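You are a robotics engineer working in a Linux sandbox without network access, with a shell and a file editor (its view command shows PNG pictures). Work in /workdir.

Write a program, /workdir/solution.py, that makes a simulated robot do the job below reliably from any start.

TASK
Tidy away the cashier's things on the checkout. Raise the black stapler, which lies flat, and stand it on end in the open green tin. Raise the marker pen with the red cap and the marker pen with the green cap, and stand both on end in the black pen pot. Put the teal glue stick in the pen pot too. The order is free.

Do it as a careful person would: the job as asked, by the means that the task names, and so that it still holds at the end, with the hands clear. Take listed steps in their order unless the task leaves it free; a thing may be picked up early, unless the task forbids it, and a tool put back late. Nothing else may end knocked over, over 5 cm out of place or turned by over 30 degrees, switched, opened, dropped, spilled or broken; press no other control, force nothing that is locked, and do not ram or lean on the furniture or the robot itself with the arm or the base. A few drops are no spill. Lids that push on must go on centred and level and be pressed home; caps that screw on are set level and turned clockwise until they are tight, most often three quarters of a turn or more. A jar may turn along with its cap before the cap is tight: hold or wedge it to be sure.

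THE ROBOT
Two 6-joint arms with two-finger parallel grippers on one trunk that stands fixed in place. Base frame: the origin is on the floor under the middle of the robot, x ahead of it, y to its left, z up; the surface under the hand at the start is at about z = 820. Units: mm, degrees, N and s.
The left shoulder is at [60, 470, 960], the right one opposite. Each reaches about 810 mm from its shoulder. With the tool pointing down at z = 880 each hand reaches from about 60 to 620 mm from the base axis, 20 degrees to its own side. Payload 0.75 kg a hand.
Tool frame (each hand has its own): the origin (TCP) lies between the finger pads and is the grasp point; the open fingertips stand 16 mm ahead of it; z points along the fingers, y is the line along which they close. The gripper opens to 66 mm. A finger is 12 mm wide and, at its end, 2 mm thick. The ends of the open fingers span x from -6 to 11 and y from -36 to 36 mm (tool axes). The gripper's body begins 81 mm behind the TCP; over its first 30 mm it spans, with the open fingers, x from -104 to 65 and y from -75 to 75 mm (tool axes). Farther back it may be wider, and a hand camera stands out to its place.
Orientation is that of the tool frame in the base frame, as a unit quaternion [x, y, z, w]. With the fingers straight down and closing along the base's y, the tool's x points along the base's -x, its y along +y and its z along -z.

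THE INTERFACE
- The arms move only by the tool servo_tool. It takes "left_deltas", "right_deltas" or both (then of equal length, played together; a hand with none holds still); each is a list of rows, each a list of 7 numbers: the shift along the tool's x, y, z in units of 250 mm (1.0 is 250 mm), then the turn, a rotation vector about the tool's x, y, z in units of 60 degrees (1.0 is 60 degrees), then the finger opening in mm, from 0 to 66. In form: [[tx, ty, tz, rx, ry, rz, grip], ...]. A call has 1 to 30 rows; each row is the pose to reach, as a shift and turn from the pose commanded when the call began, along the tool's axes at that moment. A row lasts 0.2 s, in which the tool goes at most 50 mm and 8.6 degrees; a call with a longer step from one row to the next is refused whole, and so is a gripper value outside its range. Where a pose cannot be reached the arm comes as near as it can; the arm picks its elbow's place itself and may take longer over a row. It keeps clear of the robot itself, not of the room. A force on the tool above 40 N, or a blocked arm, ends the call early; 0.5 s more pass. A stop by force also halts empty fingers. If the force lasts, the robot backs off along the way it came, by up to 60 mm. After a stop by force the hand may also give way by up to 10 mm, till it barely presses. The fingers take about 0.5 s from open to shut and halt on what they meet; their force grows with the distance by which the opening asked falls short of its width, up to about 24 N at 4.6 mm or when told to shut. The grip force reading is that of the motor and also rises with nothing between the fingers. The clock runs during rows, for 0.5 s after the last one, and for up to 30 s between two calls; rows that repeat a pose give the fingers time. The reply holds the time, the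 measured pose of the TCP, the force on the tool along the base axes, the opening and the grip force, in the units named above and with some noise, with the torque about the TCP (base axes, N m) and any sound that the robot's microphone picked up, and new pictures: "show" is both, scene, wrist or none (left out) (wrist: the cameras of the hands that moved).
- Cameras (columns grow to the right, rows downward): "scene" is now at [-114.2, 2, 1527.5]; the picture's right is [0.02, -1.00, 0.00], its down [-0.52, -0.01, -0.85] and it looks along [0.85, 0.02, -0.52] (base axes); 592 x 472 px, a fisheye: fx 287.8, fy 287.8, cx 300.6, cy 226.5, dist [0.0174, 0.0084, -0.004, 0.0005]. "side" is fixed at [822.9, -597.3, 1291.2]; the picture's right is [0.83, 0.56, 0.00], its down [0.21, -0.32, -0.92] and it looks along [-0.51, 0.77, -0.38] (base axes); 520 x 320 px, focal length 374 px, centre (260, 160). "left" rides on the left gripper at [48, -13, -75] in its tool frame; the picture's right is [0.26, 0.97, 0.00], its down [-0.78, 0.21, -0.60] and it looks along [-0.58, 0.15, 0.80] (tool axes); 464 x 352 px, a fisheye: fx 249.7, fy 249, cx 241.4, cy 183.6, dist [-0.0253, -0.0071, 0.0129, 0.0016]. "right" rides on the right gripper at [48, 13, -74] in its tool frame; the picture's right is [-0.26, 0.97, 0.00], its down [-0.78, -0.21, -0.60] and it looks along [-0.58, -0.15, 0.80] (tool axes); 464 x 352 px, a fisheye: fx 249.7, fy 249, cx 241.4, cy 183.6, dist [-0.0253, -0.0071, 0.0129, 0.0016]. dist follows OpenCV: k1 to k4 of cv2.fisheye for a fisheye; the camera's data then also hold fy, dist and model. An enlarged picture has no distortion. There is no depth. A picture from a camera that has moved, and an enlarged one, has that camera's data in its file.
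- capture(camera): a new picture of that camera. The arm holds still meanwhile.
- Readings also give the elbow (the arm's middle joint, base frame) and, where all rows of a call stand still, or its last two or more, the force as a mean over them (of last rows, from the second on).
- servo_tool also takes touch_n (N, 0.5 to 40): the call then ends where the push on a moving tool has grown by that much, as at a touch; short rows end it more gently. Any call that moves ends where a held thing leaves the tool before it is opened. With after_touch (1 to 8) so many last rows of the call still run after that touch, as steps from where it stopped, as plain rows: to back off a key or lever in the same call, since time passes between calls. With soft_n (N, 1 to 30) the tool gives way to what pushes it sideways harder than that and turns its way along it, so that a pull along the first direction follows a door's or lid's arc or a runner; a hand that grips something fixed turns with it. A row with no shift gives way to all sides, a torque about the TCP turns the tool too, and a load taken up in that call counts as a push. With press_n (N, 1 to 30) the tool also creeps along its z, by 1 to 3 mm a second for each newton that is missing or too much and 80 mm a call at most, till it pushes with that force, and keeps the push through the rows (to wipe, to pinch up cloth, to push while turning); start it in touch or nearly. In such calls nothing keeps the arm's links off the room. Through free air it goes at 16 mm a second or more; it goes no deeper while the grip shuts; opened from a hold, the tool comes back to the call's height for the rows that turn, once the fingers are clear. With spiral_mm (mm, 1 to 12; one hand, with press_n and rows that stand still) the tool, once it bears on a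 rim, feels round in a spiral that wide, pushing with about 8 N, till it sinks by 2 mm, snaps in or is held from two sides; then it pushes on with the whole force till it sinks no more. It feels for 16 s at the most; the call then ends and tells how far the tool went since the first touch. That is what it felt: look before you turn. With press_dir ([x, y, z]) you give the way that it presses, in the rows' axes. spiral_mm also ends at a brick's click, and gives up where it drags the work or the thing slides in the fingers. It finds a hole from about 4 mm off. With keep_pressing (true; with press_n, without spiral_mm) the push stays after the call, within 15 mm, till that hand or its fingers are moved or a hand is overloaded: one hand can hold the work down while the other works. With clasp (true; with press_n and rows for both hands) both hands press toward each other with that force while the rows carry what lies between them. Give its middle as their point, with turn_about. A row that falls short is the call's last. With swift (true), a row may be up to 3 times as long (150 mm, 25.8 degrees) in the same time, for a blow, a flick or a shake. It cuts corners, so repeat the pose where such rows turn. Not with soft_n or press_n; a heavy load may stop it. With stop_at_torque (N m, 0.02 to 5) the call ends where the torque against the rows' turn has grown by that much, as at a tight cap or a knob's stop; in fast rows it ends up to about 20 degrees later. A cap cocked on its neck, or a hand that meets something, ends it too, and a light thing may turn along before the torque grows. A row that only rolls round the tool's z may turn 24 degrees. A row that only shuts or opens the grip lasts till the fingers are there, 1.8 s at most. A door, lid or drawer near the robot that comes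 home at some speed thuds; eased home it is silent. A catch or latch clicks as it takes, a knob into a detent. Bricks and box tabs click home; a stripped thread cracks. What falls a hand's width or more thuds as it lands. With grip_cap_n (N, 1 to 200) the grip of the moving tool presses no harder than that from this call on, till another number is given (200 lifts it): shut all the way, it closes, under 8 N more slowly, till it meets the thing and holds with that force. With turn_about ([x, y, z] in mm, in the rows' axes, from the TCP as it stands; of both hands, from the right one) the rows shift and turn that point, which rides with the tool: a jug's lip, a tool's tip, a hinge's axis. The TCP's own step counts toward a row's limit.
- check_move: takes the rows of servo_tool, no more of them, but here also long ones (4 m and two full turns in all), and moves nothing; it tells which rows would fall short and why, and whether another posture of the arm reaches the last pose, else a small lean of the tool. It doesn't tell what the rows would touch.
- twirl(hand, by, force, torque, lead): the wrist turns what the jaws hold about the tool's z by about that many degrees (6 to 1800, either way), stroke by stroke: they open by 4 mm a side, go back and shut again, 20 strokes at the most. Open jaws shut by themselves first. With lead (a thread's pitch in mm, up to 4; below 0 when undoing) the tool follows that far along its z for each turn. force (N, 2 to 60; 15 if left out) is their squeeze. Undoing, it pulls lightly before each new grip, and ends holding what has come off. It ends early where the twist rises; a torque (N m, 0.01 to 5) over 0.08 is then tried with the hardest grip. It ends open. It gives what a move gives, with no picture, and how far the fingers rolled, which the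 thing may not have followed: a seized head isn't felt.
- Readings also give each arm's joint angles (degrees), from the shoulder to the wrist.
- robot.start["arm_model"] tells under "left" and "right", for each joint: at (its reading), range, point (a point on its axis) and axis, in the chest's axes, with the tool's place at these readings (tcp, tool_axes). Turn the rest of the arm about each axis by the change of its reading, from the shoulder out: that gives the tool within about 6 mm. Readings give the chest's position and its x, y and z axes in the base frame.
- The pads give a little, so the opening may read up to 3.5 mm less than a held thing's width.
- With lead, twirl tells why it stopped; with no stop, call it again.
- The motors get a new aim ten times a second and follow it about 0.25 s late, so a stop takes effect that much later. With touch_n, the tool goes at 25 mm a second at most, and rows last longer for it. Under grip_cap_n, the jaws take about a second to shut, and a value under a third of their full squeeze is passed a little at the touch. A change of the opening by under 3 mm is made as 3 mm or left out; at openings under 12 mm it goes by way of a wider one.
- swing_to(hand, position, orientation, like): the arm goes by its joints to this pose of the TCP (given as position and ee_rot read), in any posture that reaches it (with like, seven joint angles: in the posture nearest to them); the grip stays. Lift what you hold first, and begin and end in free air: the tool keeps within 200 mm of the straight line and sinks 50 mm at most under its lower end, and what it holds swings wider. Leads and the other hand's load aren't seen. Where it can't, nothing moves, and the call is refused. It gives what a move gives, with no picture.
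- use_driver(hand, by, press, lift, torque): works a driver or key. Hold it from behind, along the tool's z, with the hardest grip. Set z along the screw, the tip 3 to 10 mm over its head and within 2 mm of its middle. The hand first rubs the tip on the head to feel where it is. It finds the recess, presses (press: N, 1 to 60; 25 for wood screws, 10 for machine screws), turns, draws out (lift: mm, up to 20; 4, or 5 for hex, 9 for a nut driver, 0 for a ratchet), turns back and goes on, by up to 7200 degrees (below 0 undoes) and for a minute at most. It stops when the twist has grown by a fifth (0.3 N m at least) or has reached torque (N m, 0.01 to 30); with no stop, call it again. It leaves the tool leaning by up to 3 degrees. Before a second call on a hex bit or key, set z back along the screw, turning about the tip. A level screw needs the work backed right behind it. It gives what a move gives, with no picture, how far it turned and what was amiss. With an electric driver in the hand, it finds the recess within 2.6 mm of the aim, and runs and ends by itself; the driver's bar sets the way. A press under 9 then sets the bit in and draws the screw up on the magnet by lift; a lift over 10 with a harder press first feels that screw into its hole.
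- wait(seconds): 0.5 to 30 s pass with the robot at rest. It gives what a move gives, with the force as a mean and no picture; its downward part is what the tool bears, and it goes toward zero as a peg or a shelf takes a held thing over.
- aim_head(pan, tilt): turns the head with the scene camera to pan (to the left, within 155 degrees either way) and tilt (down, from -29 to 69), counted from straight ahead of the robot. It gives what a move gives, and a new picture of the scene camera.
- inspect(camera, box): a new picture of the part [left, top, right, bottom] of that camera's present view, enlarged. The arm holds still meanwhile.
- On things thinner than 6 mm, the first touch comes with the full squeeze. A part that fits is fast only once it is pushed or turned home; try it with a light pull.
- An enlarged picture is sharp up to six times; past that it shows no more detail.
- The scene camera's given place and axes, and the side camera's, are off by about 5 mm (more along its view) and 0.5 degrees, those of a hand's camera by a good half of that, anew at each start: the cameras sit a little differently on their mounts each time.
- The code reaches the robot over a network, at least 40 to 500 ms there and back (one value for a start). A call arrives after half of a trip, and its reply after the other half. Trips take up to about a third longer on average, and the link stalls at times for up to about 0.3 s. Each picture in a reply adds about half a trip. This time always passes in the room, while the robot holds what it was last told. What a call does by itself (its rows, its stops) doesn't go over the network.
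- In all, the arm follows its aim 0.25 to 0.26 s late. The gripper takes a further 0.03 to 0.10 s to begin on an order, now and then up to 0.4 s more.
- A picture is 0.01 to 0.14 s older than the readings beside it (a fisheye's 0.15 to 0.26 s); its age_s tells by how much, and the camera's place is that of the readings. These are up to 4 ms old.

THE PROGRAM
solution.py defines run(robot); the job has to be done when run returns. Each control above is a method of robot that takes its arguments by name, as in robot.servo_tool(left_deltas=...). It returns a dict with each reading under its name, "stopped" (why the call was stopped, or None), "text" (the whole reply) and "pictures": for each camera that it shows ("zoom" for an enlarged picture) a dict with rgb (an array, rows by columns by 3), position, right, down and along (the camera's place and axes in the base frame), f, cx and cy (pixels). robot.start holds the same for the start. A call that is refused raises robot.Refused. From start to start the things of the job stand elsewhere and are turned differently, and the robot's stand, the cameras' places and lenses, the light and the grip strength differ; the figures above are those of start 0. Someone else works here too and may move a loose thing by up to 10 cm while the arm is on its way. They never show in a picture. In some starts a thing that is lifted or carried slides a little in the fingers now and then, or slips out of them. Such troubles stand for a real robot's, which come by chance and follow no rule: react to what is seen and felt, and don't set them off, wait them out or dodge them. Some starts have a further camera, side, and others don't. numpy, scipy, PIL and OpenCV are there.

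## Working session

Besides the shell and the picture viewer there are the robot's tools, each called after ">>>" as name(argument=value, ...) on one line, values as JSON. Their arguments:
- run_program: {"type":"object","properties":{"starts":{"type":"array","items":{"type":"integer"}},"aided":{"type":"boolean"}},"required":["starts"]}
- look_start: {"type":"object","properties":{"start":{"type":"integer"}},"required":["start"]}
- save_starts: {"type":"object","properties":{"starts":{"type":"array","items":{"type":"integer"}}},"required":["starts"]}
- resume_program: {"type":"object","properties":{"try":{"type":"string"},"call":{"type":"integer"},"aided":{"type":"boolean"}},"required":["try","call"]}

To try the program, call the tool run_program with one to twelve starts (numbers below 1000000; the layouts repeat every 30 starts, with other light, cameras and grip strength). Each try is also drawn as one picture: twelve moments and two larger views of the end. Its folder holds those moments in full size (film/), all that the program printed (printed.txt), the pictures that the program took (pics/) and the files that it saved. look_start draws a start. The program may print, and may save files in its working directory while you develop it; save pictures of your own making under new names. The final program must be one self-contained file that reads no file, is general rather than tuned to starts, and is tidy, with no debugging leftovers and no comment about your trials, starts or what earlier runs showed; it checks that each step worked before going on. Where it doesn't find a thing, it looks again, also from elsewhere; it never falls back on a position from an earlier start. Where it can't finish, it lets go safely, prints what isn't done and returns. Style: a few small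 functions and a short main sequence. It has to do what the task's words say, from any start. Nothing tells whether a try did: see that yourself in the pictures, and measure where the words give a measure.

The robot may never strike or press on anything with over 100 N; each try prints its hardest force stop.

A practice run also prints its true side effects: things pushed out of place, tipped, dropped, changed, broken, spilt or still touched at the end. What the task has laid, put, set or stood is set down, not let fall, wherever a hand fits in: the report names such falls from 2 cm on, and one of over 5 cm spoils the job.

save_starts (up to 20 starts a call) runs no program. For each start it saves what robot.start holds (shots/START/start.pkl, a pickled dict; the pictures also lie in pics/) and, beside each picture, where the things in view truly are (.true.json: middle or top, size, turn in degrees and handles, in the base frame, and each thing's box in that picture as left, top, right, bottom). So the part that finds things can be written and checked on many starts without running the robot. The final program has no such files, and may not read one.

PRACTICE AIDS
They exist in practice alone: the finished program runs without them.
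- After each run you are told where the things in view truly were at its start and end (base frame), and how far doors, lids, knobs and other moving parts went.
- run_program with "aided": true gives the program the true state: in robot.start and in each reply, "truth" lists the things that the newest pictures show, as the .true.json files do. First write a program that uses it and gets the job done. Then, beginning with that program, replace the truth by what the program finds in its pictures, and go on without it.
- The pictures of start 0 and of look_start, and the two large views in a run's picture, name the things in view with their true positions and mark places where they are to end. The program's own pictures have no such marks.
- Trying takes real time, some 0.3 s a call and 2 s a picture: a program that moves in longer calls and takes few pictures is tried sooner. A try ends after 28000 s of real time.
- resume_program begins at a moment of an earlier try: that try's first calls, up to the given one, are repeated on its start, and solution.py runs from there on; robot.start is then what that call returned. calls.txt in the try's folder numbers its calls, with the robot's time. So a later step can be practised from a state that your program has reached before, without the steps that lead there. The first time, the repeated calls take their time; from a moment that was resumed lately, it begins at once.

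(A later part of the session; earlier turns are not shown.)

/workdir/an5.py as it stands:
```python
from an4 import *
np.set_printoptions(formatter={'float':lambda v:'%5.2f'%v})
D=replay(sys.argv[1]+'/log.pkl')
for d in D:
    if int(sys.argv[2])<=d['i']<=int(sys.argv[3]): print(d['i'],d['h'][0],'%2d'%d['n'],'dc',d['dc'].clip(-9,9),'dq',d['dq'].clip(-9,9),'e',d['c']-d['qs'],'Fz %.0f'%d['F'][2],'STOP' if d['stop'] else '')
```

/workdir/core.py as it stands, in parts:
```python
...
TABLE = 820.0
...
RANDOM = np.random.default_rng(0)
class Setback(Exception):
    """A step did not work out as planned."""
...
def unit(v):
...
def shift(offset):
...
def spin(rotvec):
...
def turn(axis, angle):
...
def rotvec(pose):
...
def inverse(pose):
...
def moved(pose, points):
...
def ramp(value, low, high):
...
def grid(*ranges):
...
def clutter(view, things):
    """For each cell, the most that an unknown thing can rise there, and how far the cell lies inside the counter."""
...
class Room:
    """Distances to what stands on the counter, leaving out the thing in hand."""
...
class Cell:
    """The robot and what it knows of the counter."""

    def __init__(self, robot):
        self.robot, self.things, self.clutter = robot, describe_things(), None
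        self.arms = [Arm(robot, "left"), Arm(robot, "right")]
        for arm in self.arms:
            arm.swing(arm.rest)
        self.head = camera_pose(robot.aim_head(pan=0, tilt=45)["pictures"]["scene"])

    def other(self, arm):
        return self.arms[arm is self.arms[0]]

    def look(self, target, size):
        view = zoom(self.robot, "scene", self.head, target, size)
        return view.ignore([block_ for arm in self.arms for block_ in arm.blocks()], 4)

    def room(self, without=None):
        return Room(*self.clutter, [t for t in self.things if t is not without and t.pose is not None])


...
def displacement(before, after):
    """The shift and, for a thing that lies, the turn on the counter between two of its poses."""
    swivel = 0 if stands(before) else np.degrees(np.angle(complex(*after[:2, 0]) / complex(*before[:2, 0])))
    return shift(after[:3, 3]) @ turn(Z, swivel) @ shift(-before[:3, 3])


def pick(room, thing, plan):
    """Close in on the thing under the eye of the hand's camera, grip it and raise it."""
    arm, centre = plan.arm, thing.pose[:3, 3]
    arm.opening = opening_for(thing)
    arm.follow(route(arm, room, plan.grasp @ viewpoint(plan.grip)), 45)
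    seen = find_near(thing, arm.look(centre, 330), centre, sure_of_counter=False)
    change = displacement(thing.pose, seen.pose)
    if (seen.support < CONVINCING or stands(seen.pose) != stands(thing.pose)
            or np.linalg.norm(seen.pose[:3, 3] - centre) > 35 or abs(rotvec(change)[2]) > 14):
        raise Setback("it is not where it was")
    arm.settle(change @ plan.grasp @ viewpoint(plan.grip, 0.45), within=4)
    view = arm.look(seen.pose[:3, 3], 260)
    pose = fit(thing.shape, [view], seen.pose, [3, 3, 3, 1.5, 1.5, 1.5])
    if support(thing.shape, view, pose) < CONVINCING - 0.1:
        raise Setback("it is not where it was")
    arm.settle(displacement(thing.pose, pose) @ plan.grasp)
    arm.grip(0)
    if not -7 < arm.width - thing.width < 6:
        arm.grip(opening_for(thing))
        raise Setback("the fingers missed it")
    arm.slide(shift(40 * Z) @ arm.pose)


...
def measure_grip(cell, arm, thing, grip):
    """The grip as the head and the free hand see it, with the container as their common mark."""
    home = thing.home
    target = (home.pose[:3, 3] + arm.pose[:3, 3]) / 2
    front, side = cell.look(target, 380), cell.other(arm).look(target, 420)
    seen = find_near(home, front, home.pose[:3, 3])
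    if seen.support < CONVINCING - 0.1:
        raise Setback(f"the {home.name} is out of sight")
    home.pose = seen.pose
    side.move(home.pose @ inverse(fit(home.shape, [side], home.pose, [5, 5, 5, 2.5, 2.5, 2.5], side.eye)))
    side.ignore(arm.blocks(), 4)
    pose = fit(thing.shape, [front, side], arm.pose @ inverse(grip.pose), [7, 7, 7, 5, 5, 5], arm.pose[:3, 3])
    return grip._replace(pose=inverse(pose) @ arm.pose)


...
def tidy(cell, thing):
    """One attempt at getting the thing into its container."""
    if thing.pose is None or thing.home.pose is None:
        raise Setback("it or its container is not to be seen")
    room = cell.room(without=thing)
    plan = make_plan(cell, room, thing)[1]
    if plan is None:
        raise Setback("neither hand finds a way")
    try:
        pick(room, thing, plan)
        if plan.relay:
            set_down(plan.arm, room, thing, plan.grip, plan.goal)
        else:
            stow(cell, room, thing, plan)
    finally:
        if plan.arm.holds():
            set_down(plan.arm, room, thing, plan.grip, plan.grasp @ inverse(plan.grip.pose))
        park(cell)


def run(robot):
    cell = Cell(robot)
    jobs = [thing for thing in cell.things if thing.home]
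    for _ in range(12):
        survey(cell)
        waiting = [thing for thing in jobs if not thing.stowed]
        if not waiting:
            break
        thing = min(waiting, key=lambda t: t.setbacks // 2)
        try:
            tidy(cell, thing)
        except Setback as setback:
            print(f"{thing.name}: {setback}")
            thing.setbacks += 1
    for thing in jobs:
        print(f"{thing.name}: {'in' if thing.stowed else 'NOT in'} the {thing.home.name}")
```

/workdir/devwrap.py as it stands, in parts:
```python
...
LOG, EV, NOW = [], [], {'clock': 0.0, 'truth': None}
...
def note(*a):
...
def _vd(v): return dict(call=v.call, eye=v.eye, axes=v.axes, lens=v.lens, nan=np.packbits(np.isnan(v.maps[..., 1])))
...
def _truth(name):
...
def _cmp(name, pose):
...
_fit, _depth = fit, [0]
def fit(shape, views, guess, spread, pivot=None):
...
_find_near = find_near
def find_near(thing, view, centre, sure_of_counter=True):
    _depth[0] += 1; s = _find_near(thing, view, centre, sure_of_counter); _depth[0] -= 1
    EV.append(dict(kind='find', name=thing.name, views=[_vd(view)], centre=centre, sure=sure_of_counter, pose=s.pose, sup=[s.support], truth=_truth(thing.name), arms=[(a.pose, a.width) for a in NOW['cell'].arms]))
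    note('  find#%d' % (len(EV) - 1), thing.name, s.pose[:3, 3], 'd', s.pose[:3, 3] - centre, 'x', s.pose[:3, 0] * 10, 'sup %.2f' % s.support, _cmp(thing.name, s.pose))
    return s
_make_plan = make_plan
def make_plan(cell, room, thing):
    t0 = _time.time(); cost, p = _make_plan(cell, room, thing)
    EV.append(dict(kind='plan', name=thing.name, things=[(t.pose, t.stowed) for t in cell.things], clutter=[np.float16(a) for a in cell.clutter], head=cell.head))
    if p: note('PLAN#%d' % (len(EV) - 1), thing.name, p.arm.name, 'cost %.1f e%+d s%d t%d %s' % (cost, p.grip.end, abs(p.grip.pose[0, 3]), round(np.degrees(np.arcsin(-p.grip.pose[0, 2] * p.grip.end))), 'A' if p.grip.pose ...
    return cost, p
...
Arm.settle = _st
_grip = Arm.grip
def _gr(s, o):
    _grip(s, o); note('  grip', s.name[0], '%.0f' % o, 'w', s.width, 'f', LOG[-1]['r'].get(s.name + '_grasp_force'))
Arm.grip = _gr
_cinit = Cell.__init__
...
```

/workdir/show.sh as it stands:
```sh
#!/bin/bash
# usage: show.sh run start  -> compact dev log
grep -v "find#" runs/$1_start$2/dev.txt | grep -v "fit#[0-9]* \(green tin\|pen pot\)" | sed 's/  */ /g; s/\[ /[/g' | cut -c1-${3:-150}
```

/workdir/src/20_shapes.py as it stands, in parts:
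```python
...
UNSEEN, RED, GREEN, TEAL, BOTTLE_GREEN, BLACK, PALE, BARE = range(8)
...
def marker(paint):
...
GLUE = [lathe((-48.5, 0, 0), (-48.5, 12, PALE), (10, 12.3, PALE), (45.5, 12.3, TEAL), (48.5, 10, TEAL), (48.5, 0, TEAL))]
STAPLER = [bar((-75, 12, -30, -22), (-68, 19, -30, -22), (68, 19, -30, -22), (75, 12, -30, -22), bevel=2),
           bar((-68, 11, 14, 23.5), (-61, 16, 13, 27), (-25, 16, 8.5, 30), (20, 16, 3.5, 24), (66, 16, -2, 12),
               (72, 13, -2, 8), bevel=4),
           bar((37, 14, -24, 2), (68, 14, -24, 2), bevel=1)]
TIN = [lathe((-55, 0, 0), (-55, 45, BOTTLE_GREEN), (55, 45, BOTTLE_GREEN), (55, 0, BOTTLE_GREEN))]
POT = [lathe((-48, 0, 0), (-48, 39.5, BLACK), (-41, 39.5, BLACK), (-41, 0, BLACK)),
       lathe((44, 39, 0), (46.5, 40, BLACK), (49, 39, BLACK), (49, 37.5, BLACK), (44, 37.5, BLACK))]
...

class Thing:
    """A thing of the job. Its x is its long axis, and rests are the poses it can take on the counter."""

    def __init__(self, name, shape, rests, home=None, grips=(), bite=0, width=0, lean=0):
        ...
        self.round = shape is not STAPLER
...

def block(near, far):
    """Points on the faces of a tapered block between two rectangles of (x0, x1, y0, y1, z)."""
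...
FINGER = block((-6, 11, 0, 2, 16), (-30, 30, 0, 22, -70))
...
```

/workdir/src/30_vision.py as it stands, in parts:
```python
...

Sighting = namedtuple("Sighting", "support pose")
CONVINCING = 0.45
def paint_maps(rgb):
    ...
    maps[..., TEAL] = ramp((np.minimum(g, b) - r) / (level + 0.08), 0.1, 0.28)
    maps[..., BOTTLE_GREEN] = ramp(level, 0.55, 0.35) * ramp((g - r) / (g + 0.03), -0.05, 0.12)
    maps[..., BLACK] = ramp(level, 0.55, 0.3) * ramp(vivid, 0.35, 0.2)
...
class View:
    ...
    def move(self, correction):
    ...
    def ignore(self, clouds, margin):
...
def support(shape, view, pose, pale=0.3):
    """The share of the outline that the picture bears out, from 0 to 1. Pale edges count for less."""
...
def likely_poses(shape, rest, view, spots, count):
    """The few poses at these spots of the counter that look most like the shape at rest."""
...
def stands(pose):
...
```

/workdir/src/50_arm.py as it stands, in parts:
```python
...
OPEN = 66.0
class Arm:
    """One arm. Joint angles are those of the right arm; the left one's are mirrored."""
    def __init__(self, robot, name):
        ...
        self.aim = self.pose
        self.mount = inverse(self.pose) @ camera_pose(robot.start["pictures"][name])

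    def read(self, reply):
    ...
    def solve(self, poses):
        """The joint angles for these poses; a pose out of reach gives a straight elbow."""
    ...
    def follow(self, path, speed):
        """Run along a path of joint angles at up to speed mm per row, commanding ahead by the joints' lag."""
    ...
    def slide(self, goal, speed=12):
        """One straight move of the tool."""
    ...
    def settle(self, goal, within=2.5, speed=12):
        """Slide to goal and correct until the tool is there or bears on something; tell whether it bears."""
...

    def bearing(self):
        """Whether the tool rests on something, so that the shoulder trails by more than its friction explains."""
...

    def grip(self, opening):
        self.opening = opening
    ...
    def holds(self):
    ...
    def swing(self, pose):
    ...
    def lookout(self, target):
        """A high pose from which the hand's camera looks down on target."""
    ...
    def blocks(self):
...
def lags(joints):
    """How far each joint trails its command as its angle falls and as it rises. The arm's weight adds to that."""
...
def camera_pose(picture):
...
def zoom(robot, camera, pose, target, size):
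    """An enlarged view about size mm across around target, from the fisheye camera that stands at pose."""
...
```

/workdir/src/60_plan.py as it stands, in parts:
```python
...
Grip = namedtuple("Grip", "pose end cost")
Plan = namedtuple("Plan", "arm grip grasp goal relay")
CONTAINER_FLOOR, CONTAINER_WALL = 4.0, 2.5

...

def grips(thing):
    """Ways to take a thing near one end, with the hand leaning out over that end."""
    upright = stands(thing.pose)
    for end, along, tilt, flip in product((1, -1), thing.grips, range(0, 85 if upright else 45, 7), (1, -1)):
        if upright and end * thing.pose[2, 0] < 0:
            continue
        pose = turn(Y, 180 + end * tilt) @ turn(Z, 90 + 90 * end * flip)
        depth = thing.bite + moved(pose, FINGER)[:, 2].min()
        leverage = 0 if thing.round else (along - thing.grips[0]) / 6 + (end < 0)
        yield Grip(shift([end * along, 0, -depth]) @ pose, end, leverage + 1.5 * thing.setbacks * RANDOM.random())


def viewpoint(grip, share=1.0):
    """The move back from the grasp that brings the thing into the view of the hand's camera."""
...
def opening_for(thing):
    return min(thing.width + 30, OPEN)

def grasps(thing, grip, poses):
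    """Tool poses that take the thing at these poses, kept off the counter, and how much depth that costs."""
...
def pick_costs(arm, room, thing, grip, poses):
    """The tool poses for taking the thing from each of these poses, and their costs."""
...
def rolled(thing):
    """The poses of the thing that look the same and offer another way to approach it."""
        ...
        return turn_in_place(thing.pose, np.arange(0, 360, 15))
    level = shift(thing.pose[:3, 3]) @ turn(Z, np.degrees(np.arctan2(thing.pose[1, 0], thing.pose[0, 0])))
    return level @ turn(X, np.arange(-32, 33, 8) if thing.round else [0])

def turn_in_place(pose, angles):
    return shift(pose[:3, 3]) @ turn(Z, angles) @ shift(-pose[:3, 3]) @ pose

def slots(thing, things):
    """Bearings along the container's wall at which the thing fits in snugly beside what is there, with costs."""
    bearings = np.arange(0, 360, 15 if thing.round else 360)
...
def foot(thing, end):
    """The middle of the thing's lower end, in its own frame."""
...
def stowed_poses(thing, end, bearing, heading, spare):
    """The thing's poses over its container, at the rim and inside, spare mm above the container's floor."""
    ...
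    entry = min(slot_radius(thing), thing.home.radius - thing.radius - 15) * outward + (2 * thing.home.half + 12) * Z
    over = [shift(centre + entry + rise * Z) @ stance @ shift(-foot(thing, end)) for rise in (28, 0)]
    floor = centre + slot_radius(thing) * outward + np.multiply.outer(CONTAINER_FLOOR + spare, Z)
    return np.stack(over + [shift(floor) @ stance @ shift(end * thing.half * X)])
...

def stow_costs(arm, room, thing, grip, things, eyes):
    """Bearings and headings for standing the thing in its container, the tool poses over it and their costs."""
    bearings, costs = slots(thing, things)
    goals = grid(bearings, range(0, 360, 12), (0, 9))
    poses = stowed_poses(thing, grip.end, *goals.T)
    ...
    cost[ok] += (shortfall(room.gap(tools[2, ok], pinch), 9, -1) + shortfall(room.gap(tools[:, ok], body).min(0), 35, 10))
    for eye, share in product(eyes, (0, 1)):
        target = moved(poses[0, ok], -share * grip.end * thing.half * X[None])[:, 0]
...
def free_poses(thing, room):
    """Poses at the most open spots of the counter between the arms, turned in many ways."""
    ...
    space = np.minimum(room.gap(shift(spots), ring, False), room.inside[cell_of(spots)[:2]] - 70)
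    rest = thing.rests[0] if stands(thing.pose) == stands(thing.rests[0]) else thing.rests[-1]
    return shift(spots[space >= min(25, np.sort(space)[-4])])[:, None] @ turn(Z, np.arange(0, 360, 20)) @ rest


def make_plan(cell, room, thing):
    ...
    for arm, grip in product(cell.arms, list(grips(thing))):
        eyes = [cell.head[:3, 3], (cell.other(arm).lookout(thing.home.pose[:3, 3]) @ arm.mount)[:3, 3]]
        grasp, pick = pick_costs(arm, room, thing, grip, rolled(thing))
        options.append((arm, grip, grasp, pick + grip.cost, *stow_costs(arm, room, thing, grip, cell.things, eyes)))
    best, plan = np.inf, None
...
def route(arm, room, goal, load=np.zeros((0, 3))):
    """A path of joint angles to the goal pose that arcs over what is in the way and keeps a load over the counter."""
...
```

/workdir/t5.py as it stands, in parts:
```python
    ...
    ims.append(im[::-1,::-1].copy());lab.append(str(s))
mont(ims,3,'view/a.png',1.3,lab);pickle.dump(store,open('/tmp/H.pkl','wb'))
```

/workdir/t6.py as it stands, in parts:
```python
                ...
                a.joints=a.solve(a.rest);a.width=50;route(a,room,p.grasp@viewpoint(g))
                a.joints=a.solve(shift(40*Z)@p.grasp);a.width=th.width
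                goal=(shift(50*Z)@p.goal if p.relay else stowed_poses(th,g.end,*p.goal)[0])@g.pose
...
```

```bash
cd /workdir
python - <<'E'
p='src/20_shapes.py';s=open(p).read()
a=s.index('class Thing:');b=s.index('def block(')
s=s[:a]+'''# A rest is a pose that a thing can take on the counter. The rest tells where along x the thing can be gripped, how far
# past its axis the fingertips go, how wide it is there and how far the middle of that width lies off its axis.
Rest = namedtuple("Rest", "pose grips bite width offset", defaults=((), 0, 0, 0))


class Thing:
    """A thing of the job, with x as its long axis. It either has a home to go into or a floor for others."""

    def __init__(self, name, shape, rests, home=None, floor=0, lean=0):
        self.name, self.shape, self.rests, self.home, self.floor, self.lean = name, shape, rests, home, floor, lean
        quads = np.concatenate([part.quads.reshape(-1, 4, 3) for part in shape])
        self.half, self.radius = quads[..., :2].max((0, 1))
        points = np.linspace(*np.linspace(quads[:, :2], quads[:, :1:-1], 30).transpose(2, 0, 1, 3), 5).reshape(-1, 3)
        hollow = (np.linalg.norm(points[:, 1:], axis=1) < self.radius - 3) & (home is None)
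        self.skin_points = np.unique(points[~hollow].round(), axis=0)
        self.points = self.skin_points[np.unique(self.skin_points // 12, axis=0, return_index=True)[1]]
        self.round = shape is not STAPLER
        self.pose, self.rest, self.grip, self.stowed, self.setbacks = None, rests[0], None, False, 0


def describe_things():
    """The two containers, then the things that go into them."""
    def standing(height):
        return shift(Z * height / 2) @ turn(Y, -90)

    tin = Thing("green tin", TIN, [Rest(standing(110))], floor=31)
    pot = Thing("pen pot", POT, [Rest(standing(98))], floor=4)
    stapler = [Rest(shift(30 * Z), (20, 29, 38, -20, -29, -38), 14, 30),
               Rest(shift(19 * Z) @ turn(X, 90), (45,), 14, 46, 6), Rest(shift(19 * Z) @ turn(X, -90), (45,), 14, 46, -6),
               Rest(shift(28 * Z) @ turn(Y, 11) @ turn(X, 180), (20, 29, 38, -20, -29), 8, 37)]
    glue = [Rest(standing(97), (36,), 9, 24), Rest(shift(12.3 * Z), (36, -36), 9, 24)]
    pen = [Rest(shift(9 * Z), (47, -47), 8, 18)]
    return [tin, pot, Thing("stapler", STAPLER, stapler, tin), Thing("glue stick", GLUE, glue, pot, lean=-5),
            Thing("red marker", marker(RED), pen, pot, lean=4), Thing("green marker", marker(GREEN), pen, pot, lean=4)]


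'''+s[b:]
open(p,'w').write(s)

p='src/30_vision.py';s=open(p).read()
s=s.replace('Sighting = namedtuple("Sighting", "support pose")','Sighting = namedtuple("Sighting", "support pose rest")')
s=s.replace("ramp(level, 0.55, 0.35) * ramp((g - r) / (g + 0.03), -0.05, 0.12)","ramp(level, 0.55, 0.35) * ramp((g - r) / (g + 0.03), -0.16, 0.1)")
a=s.index('def find_near')
s=s[:a]+'''def best_of(sightings):
    return max(sightings, key=lambda sighting: sighting.support)


def find_near(thing, view, centre):
    """The thing's likeliest pose on the counter around centre. Its usual rest is favoured."""
    spots = centre[:2] + grid(range(-120, 121, 5), range(-120, 121, 5))
    found = []
    for rest in thing.rests:
        for guess in likely_poses(thing.shape, rest.pose, view, spots, 3):
            pose = fit(thing.shape, [view], guess, [4, 4, 0.2, 0.2, 0.2, 5])
            found.append(Sighting(support(thing.shape, view, pose) - 0.06 * (rest is not thing.rests[0]), pose, rest))
    return best_of(found)


def find_inside(thing, view):
    """The thing's likeliest pose in its container."""
    middle = shift(np.r_[thing.home.pose[:2, 3], TABLE + thing.home.floor + thing.half])
    guesses = [middle @ turn(Z, heading) @ turn(Y, 90 * end)
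               for heading in range(0, 1 if thing.round else 360, 45) for end in (1, -1)]
    poses = [fit(thing.shape, [view], guess, [7, 7, 0.5, 6, 6, 10]) for guess in guesses]
    return best_of(Sighting(support(thing.shape, view, pose), pose, None) for pose in poses)


'''
open(p,'w').write(s)

p='src/50_arm.py';s=open(p).read()
s=s.replace('''    def bearing(self):''','''    def lower(self, goal):
        """Go down to goal, the last of the way in short steps, or until the tool bears on something."""
        return any(self.settle(shift(rise * Z) @ goal, within=3 if rise > 12 else 4) for rise in (14, 9, 6, 3, 0))

    def bearing(self):''')
s=s.replace('def grip(self, opening):','def set_jaws(self, opening):')
open(p,'w').write(s)

p='src/60_plan.py';s=open(p).read()
s=s.replace('CONTAINER_FLOOR, CONTAINER_WALL = 4.0, 2.5','CONTAINER_WALL = 2.5')
a=s.index('def grips(');b=s.index('def viewpoint')
s=s[:a]+'''def grips(thing):
    """Ways to take a thing near one end, with the hand leaning out over that end."""
    rest, upright = thing.rest, stands(thing.pose)
    level = np.eye(4) if upright else inverse(spin(rotvec(rest.pose)))
    for along, tilt, flip in product(rest.grips, range(0, 85 if upright else 45, 7), (1, -1)):
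        end = np.sign(along)
        pose = turn(Y, 180 + end * tilt) @ turn(Z, 90 + 90 * end * flip)
        depth = rest.bite + moved(pose, FINGER)[:, 2].min()
        cost = (abs(along) - rest.grips[0]) / 5 + (end < 0) + 1.5 * thing.setbacks * RANDOM.random()
        yield Grip(level @ shift([along, rest.offset, -depth]) @ pose, end, cost)


'''+s[b:]
s=s.replace('thing.width','thing.rest.width')
a=s.index('    level = shift(thing.pose[:3, 3])');b=s.index('def turn_in_place')
s=s[:a]+'''    return thing.pose @ turn(X, np.arange(-32, 33, 8) if thing.round else [0])


'''+s[b:]
s=s.replace("for rise in (28, 0)]","\n            for rise in (38 if thing.round else 24, 0)]").replace("shift(-foot(thing, end)) \n","shift(-foot(thing, end))\n")
s=s.replace("CONTAINER_FLOOR + spare","thing.home.floor + spare")
s=s.replace("goals = grid(bearings, range(0, 360, 12), (0, 9))","goals = grid(bearings, range(0, 360, 12), (-1, 8))")
s=s.replace('''def stow_costs(arm, room, thing, grip, things, eyes):''','''def stow_costs(cell, arm, room, thing, grip):''')
s=s.replace("slots(thing, things)\n    goals","slots(thing, cell.things)\n    goals")
s=s.replace('''    for eye, share in product(eyes, (0, 1)):''','''    eyes = cell.head[:3, 3], (cell.other(arm).lookout(thing.home.pose[:3, 3]) @ arm.mount)[:3, 3]
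    for eye, share in product(eyes, (0, 1)):''')
s=s.replace('''        eyes = [cell.head[:3, 3], (cell.other(arm).lookout(thing.home.pose[:3, 3]) @ arm.mount)[:3, 3]]
''','').replace("*stow_costs(arm, room, thing, grip, cell.things, eyes)","*stow_costs(cell, arm, room, thing, grip)")
s=s.replace('''    rest = thing.rests[0] if stands(thing.pose) == stands(thing.rests[0]) else thing.rests[-1]
''','').replace("turn(Z, np.arange(0, 360, 20)) @ rest\n","turn(Z, np.arange(0, 360, 20)) @ thing.rest.pose\n")
open(p,'w').write(s)
E
cat > src/70_job.py <<'E'
# ---------------------------------------------------------------- looking round

COUNTER_MIDDLE = np.array([450, 0, TABLE + 30])
COUNTER_SPOTS = grid(range(200, 800, 7), range(-760, 761, 7))
COUNTER_TILES = grid((330, 520, 700), range(-500, 501, 200), [TABLE])


class Cell:
    """The robot and what it knows of the counter."""

    def __init__(self, robot):
        self.robot, self.things, self.clutter = robot, describe_things(), None
        self.arms = [Arm(robot, "left"), Arm(robot, "right")]
        for arm in self.arms:
            persist(arm.swing, arm.rest)
        self.head = camera_pose(robot.aim_head(pan=0, tilt=45)["pictures"]["scene"])

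    def other(self, arm):
        return self.arms[arm is self.arms[0]]

    def look(self, target, size):
        view = zoom(self.robot, "scene", self.head, target, size)
        return view.ignore([part for arm in self.arms for part in arm.blocks()], 4)

    def room(self, without=None):
        return Room(*self.clutter, [t for t in self.things if t is not without and t.pose is not None])


def persist(step, *arguments):
    """Try a step up to three times; tell whether it worked."""
    for _ in range(3):
        try:
            step(*arguments)
            return True
        except Setback as setback:
            print(setback)
    return False


def searches(cell, thing, wide):
    """Ever wider searches for the thing: where it was, where it seems to be, in its container, everywhere."""
    def at(spot):
        return find_near(thing, cell.look(spot, 360), spot)

    def at_home():
        view = cell.look(thing.home.pose[:3, 3] + 30 * Z, 360)
        return best_of([find_inside(thing, view), find_near(thing, view, thing.home.pose[:3, 3])])

    has_home = thing.home and thing.home.pose is not None
    if thing.pose is not None:
        yield at_home() if thing.stowed and has_home else at(thing.pose[:3, 3])
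    for rest in thing.rests:
        yield best_of(at(pose[:3, 3]) for pose in likely_poses(thing.shape, rest.pose, wide, COUNTER_SPOTS, 2))
    if has_home:
        yield at_home()


def survey(cell):
    """Find all things of the job, and map what else stands on the counter."""
    wide = zoom(cell.robot, "scene", cell.head, COUNTER_MIDDLE, 1250)
    for thing in cell.things:
        if thing.stowed:
            next(searches(cell, thing, wide))
            continue
        seen = next((s for s in searches(cell, thing, wide) if s.support > (0.55 if thing.home else 0.3)), Sighting(0, None, None))
        thing.pose, thing.rest = seen.pose, seen.rest
        thing.stowed = seen.pose is not None and seen.rest is None
    cell.clutter = clutter(wide, cell.things)


# ---------------------------------------------------------------- handling

def displacement(before, after):
    """The shift and, for a thing that lies, the turn on the counter between two of its poses."""
    swivel = 0 if stands(before) else np.degrees(np.angle(complex(*after[:2, 0]) / complex(*before[:2, 0])))
    return shift(after[:3, 3]) @ turn(Z, swivel) @ shift(-before[:3, 3])


def spot(arm, thing, guess, spread):
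    """The thing's pose as the hand's camera sees it."""
    view = arm.look(guess[:3, 3], 330)
    pose = fit(thing.shape, [view], guess, spread)
    if support(thing.shape, view, pose) < CONVINCING:
        raise Setback("it is not where it was")
    return pose


def approach(room, thing, plan):
    """Close in on the thing with two looks on the way; how its place drifts between them tells where it will be."""
    arm = plan.arm
    arm.opening = opening_for(thing)
    arm.follow(route(arm, room, plan.grasp @ viewpoint(plan.grip)), 45)
    far, start = spot(arm, thing, thing.pose, [12, 12, 6, 2, 2, 3]), arm.pose
    arm.settle(displacement(thing.pose, far) @ plan.grasp @ viewpoint(plan.grip, 0.45), within=5)
    near = spot(arm, thing, far, [3, 3, 2, 1, 1, 1])
    drift, way = (near - far)[:3, 3], unit((arm.pose - start)[:3, 3])
    return shift(0.7 * (drift - way * (drift @ way))) @ displacement(thing.pose, near) @ plan.grasp


def pick(room, thing, plan):
    """Grip the thing and raise it. Fingers that stay too wide have caught the stapler's base, and go higher."""
    arm, grasp = plan.arm, approach(room, thing, plan)
    arm.settle(shift(14 * Z) @ grasp @ viewpoint(plan.grip, 0.1), within=5)
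    arm.lower(grasp)
    for _ in range(3):
        arm.set_jaws(0)
        excess = arm.width - thing.rest.width
        if abs(excess) < 5:
            thing.grip = plan.grip
            return arm.slide(shift(40 * Z) @ arm.pose)
        arm.set_jaws(opening_for(thing))
        if excess < 0:
            break
        arm.settle(shift(6 * Z) @ arm.pose)
    raise Setback("the fingers missed it")


def carry(arm, room, thing, tool):
    arm.follow(route(arm, room, tool, moved(inverse(thing.grip.pose), thing.points)), 35)


def set_down(arm, room, thing, pose):
    """Put the thing on the counter at this pose."""
    tool = grasps(thing, thing.grip, pose)[0]
    carry(arm, room, thing, shift(50 * Z) @ tool)
    arm.lower(shift(-8 * Z) @ tool)
    arm.set_jaws(opening_for(thing))
    thing.pose = pose
    arm.slide(arm.pose @ viewpoint(thing.grip, 0.6))


def put_back(arm, room, thing):
    """Set the thing down wherever that is easiest."""
    poses = np.r_[rolled(thing), free_poses(thing, room).reshape(-1, 4, 4)]
    tools, costs = pick_costs(arm, room, thing, thing.grip, poses)
    set_down(arm, room, thing, poses[np.argmin(costs + abs(arm.solve(tools) - arm.joints).max(-1) / 30)])


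def measure_grip(cell, arm, thing):
    """Find the grip as the head and the free hand see it, with the container as their common mark."""
    home = thing.home
    target = (home.pose[:3, 3] + arm.pose[:3, 3]) / 2
    front, side = cell.look(target, 380), cell.other(arm).look(target, 420)
    seen = find_near(home, front, home.pose[:3, 3])
    if seen.support < 0.3:
        raise Setback(f"the {home.name} is out of sight")
    home.pose = seen.pose
    side.move(home.pose @ inverse(fit(home.shape, [side], home.pose, [5, 5, 5, 2.5, 2.5, 2.5], side.eye)))
    side.ignore(arm.blocks(), 4)
    pose = fit(thing.shape, [front, side], arm.pose @ inverse(thing.grip.pose), [8, 8, 8, 6, 6, 6], arm.pose[:3, 3])
    if min(support(thing.shape, view, pose) for view in (front, side)) < 0.3:
        raise Setback(f"the {thing.name} is not to be made out in the hand")
    thing.grip = thing.grip._replace(pose=inverse(pose) @ arm.pose)


def line_up(cell, arm, thing):
    """Measure and correct until the thing hangs just over the rim; return the tool's poses there and inside."""
    goal = None
    for _ in range(6):
        measure_grip(cell, arm, thing)
        if goal is None:
            room = cell.room(without=thing)
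            goals, tools, costs = stow_costs(cell, arm, room, thing, thing.grip)
            if np.isinf(costs).all():
                raise Setback(f"the {thing.name} cannot go in as it is held")
            goal = goals[np.argmin(costs + abs(arm.solve(tools) - arm.joints).max(-1) / 12)]
        hover, entry, inside = stowed_poses(thing, thing.grip.end, *goal) @ thing.grip.pose
        load = moved(inverse(thing.grip.pose), thing.points)
        off = moved(entry, load) - moved(arm.pose, load)
        aside = np.linalg.norm(off[:, :2], axis=1).max()
        if aside < 5.5 and abs(off[:, 2]).max() < 12:
            return entry, inside
        if aside > 25:
            carry(arm, room, thing, hover)
            goal = None
        arm.settle(hover if aside > 12 else entry)
    raise Setback(f"the {thing.name} does not line up")


def insert(cell, arm, thing):
    entry, inside = line_up(cell, arm, thing)
    arm.settle(entry)
    if not arm.settle(shift(-28 * Z) @ entry, within=4, speed=8):
        arm.lower(inside)
    if arm.pose[2, 3] > inside[2, 3] + 14:
        arm.slide(shift(25 * Z) @ entry)
        raise Setback(f"the {thing.name} stops short of the floor")


def stow(cell, room, thing, plan):
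    """Carry the thing over its container, lower it to the floor and let go."""
    arm, helper = plan.arm, cell.other(plan.arm)
    carry(arm, room, thing, stowed_poses(thing, thing.grip.end, *plan.goal)[0] @ thing.grip.pose)
    helper.swing(helper.lookout(thing.home.pose[:3, 3]))
    insert(cell, arm, thing)
    arm.set_jaws(arm.width + 10)
    thing.pose, thing.stowed = arm.pose @ inverse(thing.grip.pose), True
    arm.slide(shift(70 * Z) @ arm.pose)


def park(arm, room):
    if arm.opening == 0:
        arm.set_jaws(OPEN)
    if np.linalg.norm((arm.pose - arm.rest)[:3, 3]) > 40:
        arm.follow(route(arm, room, arm.rest), 45)
        arm.swing(arm.rest)


def tidy(cell, thing):
    """One attempt at getting the thing into its container, or to a spot from which it can go there."""
    if thing.pose is None or thing.home.pose is None:
        raise Setback("it or its container is not to be seen")
    room = cell.room(without=thing)
    plan = make_plan(cell, room, thing)[1]
    if plan is None:
        raise Setback("neither hand finds a way")
    try:
        pick(room, thing, plan)
        if plan.relay:
            set_down(plan.arm, room, thing, plan.goal)
        else:
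            stow(cell, room, thing, plan)
    finally:
        if plan.arm.holds():
            persist(put_back, plan.arm, room, thing)
        for arm in plan.arm, cell.other(plan.arm):
            persist(park, arm, cell.room())


def run(robot):
    cell = Cell(robot)
    jobs = [thing for thing in cell.things if thing.home]
    for _ in range(8):
        survey(cell)
        waiting = [thing for thing in jobs if not thing.stowed and thing.setbacks < 2]
        if not waiting:
            break
        thing = min(waiting, key=lambda t: t.setbacks // 2)
        try:
            tidy(cell, thing)
        except Setback as setback:
            print(f"{thing.name}: {setback}")
            thing.setbacks += 1
    for thing in jobs:
        if not thing.stowed:
            print(f"Not done: the {thing.name} is not in the {thing.home.name}.")
E
python - <<'E'
p='devwrap.py';s=open(p).read()
s=s.replace('''def find_near(thing, view, centre, sure_of_counter=True):
    _depth[0] += 1; s = _find_near(thing, view, centre, sure_of_counter); _depth[0] -= 1''','''def find_near(thing, view, centre):
    _depth[0] += 1; s = _find_near(thing, view, centre); _depth[0] -= 1''').replace("sure=sure_of_counter, ","")
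s=s.replace("_make_plan = make_plan\n","""_find_inside = find_inside
def find_inside(thing, view):
    _depth[0] += 1; s = _find_inside(thing, view); _depth[0] -= 1
    EV.append(dict(kind='inside', name=thing.name, views=[_vd(view)], home=thing.home.pose, last=thing.pose, pose=s.pose, sup=[s.support], truth=_truth(thing.name)))
    note('  inside#%d' % (len(EV) - 1), thing.name, 'x', s.pose[:3, 0] * 10, 'sup %.2f' % s.support, _cmp(thing.name, s.pose))
    return s
_sinit = Setback.__init__
def _si(s, *a): _sinit(s, *a); note('SETBACK', *a)
Setback.__init__ = _si
_make_plan = make_plan
""")
s=s.replace("_grip = Arm.grip","_grip = Arm.set_jaws").replace("Arm.grip = _gr","Arm.set_jaws = _gr")
s=s.replace("things=[(t.pose, t.stowed) for t in cell.things]","things=[(t.pose, t.stowed, [r is t.rest for r in t.rests]) for t in cell.things]")
open(p,'w').write(s)
p='t6.py';s=open(p).read()
s=s.replace("a.width=th.width","a.width=th.rest.width");open(p,'w').write(s)
E
cp /tmp/H.pkl H.pkl; sed -i "s#/tmp/H.pkl#/workdir/H.pkl#" t6.py t5.py; ./build.sh devwrap.py; (python t6.py 0 1 2 7 8 12 13 > /tmp/a & python t6.py 19 20 22 24 25 26 27 29 > /tmp/b; wait; cat /tmp/a /tmp/b) | sed 's/ x[0-9]* z[0-9]*//g'
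```

```text
 0 sta l  4.0 e-1 s20 t14 A d-1 | glu r  6.9 e+1 s36 t56 A d8 | red r  1.6 e+1 s47 t28 A d-1 | gre l  4.3 e+1 s47 t21 A d8 7s
 1 sta r 17.3 e+1 s20 t28 A d-1 | glu r  1.0 e+1 s36 t77 B d-1 | red r  2.0 e-1 s47 t21 A d-1 | gre l  3.2 e+1 s47 t28 B d8 11s
 2 sta r 16.2 e+1 s20 t28 A d-1 | glu r  6.2 e+1 s36 t56 A d8 | red r  2.0 e+1 s47 t21 A d-1 | gre r  8.2 e-1 s47 t28 A d-1 9s
 7 sta NONE | glu r  5.4 e+1 s36 t63 B d-1 | red r  7.5 e-1 s47 t35 A d-1 | gre l  3.5 e+1 s47 t14 B d-1 8s
 8 sta l  2.5 e-1 s20 t14 A d-1 | glu r  0.8 e+1 s36 t84 A d-1 | red NONE | gre l  2.9 e+1 s47 t14 A d-1 10s
12 sta l 11.5 e+1 s29 t7 B d-1 | glu r  0.8 e+1 s36 t77 B d-1 | red r  2.2 e-1 s47 t21 A d-1 | gre l  2.3 e+1 s47 t21 A d-1 9s
13 sta r 18.2 e-1 s38 t35 A d-1 | glu r  2.7 e+1 s36 t70 B d-1 | red r  1.8 e+1 s47 t28 A d-1 | gre l  2.3 e-1 s47 t28 A d-1 8s
19 sta l 13.5 e+1 s20 t21 A RELAY | sta r  2.2 e+1 s20 t28 B d-1 | glu r  1.1 e+1 s36 t77 B d-1 | red r  2.5 e-1 s47 t28 A d-1 | gre l  3.6 e-1 s47 t21 A d-1 9s
20 sta l 15.5 e+1 s20 t21 A d-1 | glu r  1.7 e+1 s36 t77 B d-1 | red r  2.7 e-1 s47 t21 A d-1 | gre r  1.2 e+1 s47 t28 A d-1 7s
22 sta l 29.0 e+1 s38 t0 A d-1 | glu r  4.3 e+1 s36 t70 A d-1 | red r  5.1 e+1 s47 t0 B d-1 | gre l  2.5 e+1 s47 t21 A d-1 7s
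24 sta l 12.7 e+1 s38 t0 B d-1 | glu r  0.8 e+1 s36 t77 B d-1 | red r  5.4 e-1 s47 t21 A d-1 | gre l  3.8 e-1 s47 t14 A d-1 10s
25 sta l 21.9 e+1 s20 t28 A RELAY | sta r 11.1 e-1 s20 t21 A d-1 | glu r  3.1 e+1 s36 t70 A d-1 | red r  1.7 e-1 s47 t28 A d-1 | gre l  2.0 e+1 s47 t21 A d-1 11s
26 sta l 12.4 e+1 s20 t21 A RELAY | sta r  1.1 e+1 s20 t28 A d-1 | glu r  0.8 e+1 s36 t77 B d-1 | red r  1.7 e+1 s47 t21 A d-1 | gre l  1.6 e+1 s47 t21 A d-1 11s
27 sta l 21.8 e+1 s29 t0 B d8 | glu r  5.2 e+1 s36 t56 B d-1 | red r  2.3 e-1 s47 t7 B d-1 | gre l  3.4 e+1 s47 t21 B d8 9s
29 sta r 17.7 e-1 s20 t28 A d-1 | glu r  2.6 e+1 s36 t77 B d-1 | red r  1.3 e+1 s47 t28 A d-1 | gre l  2.4 e-1 s47 t21 A d-1 8s
```

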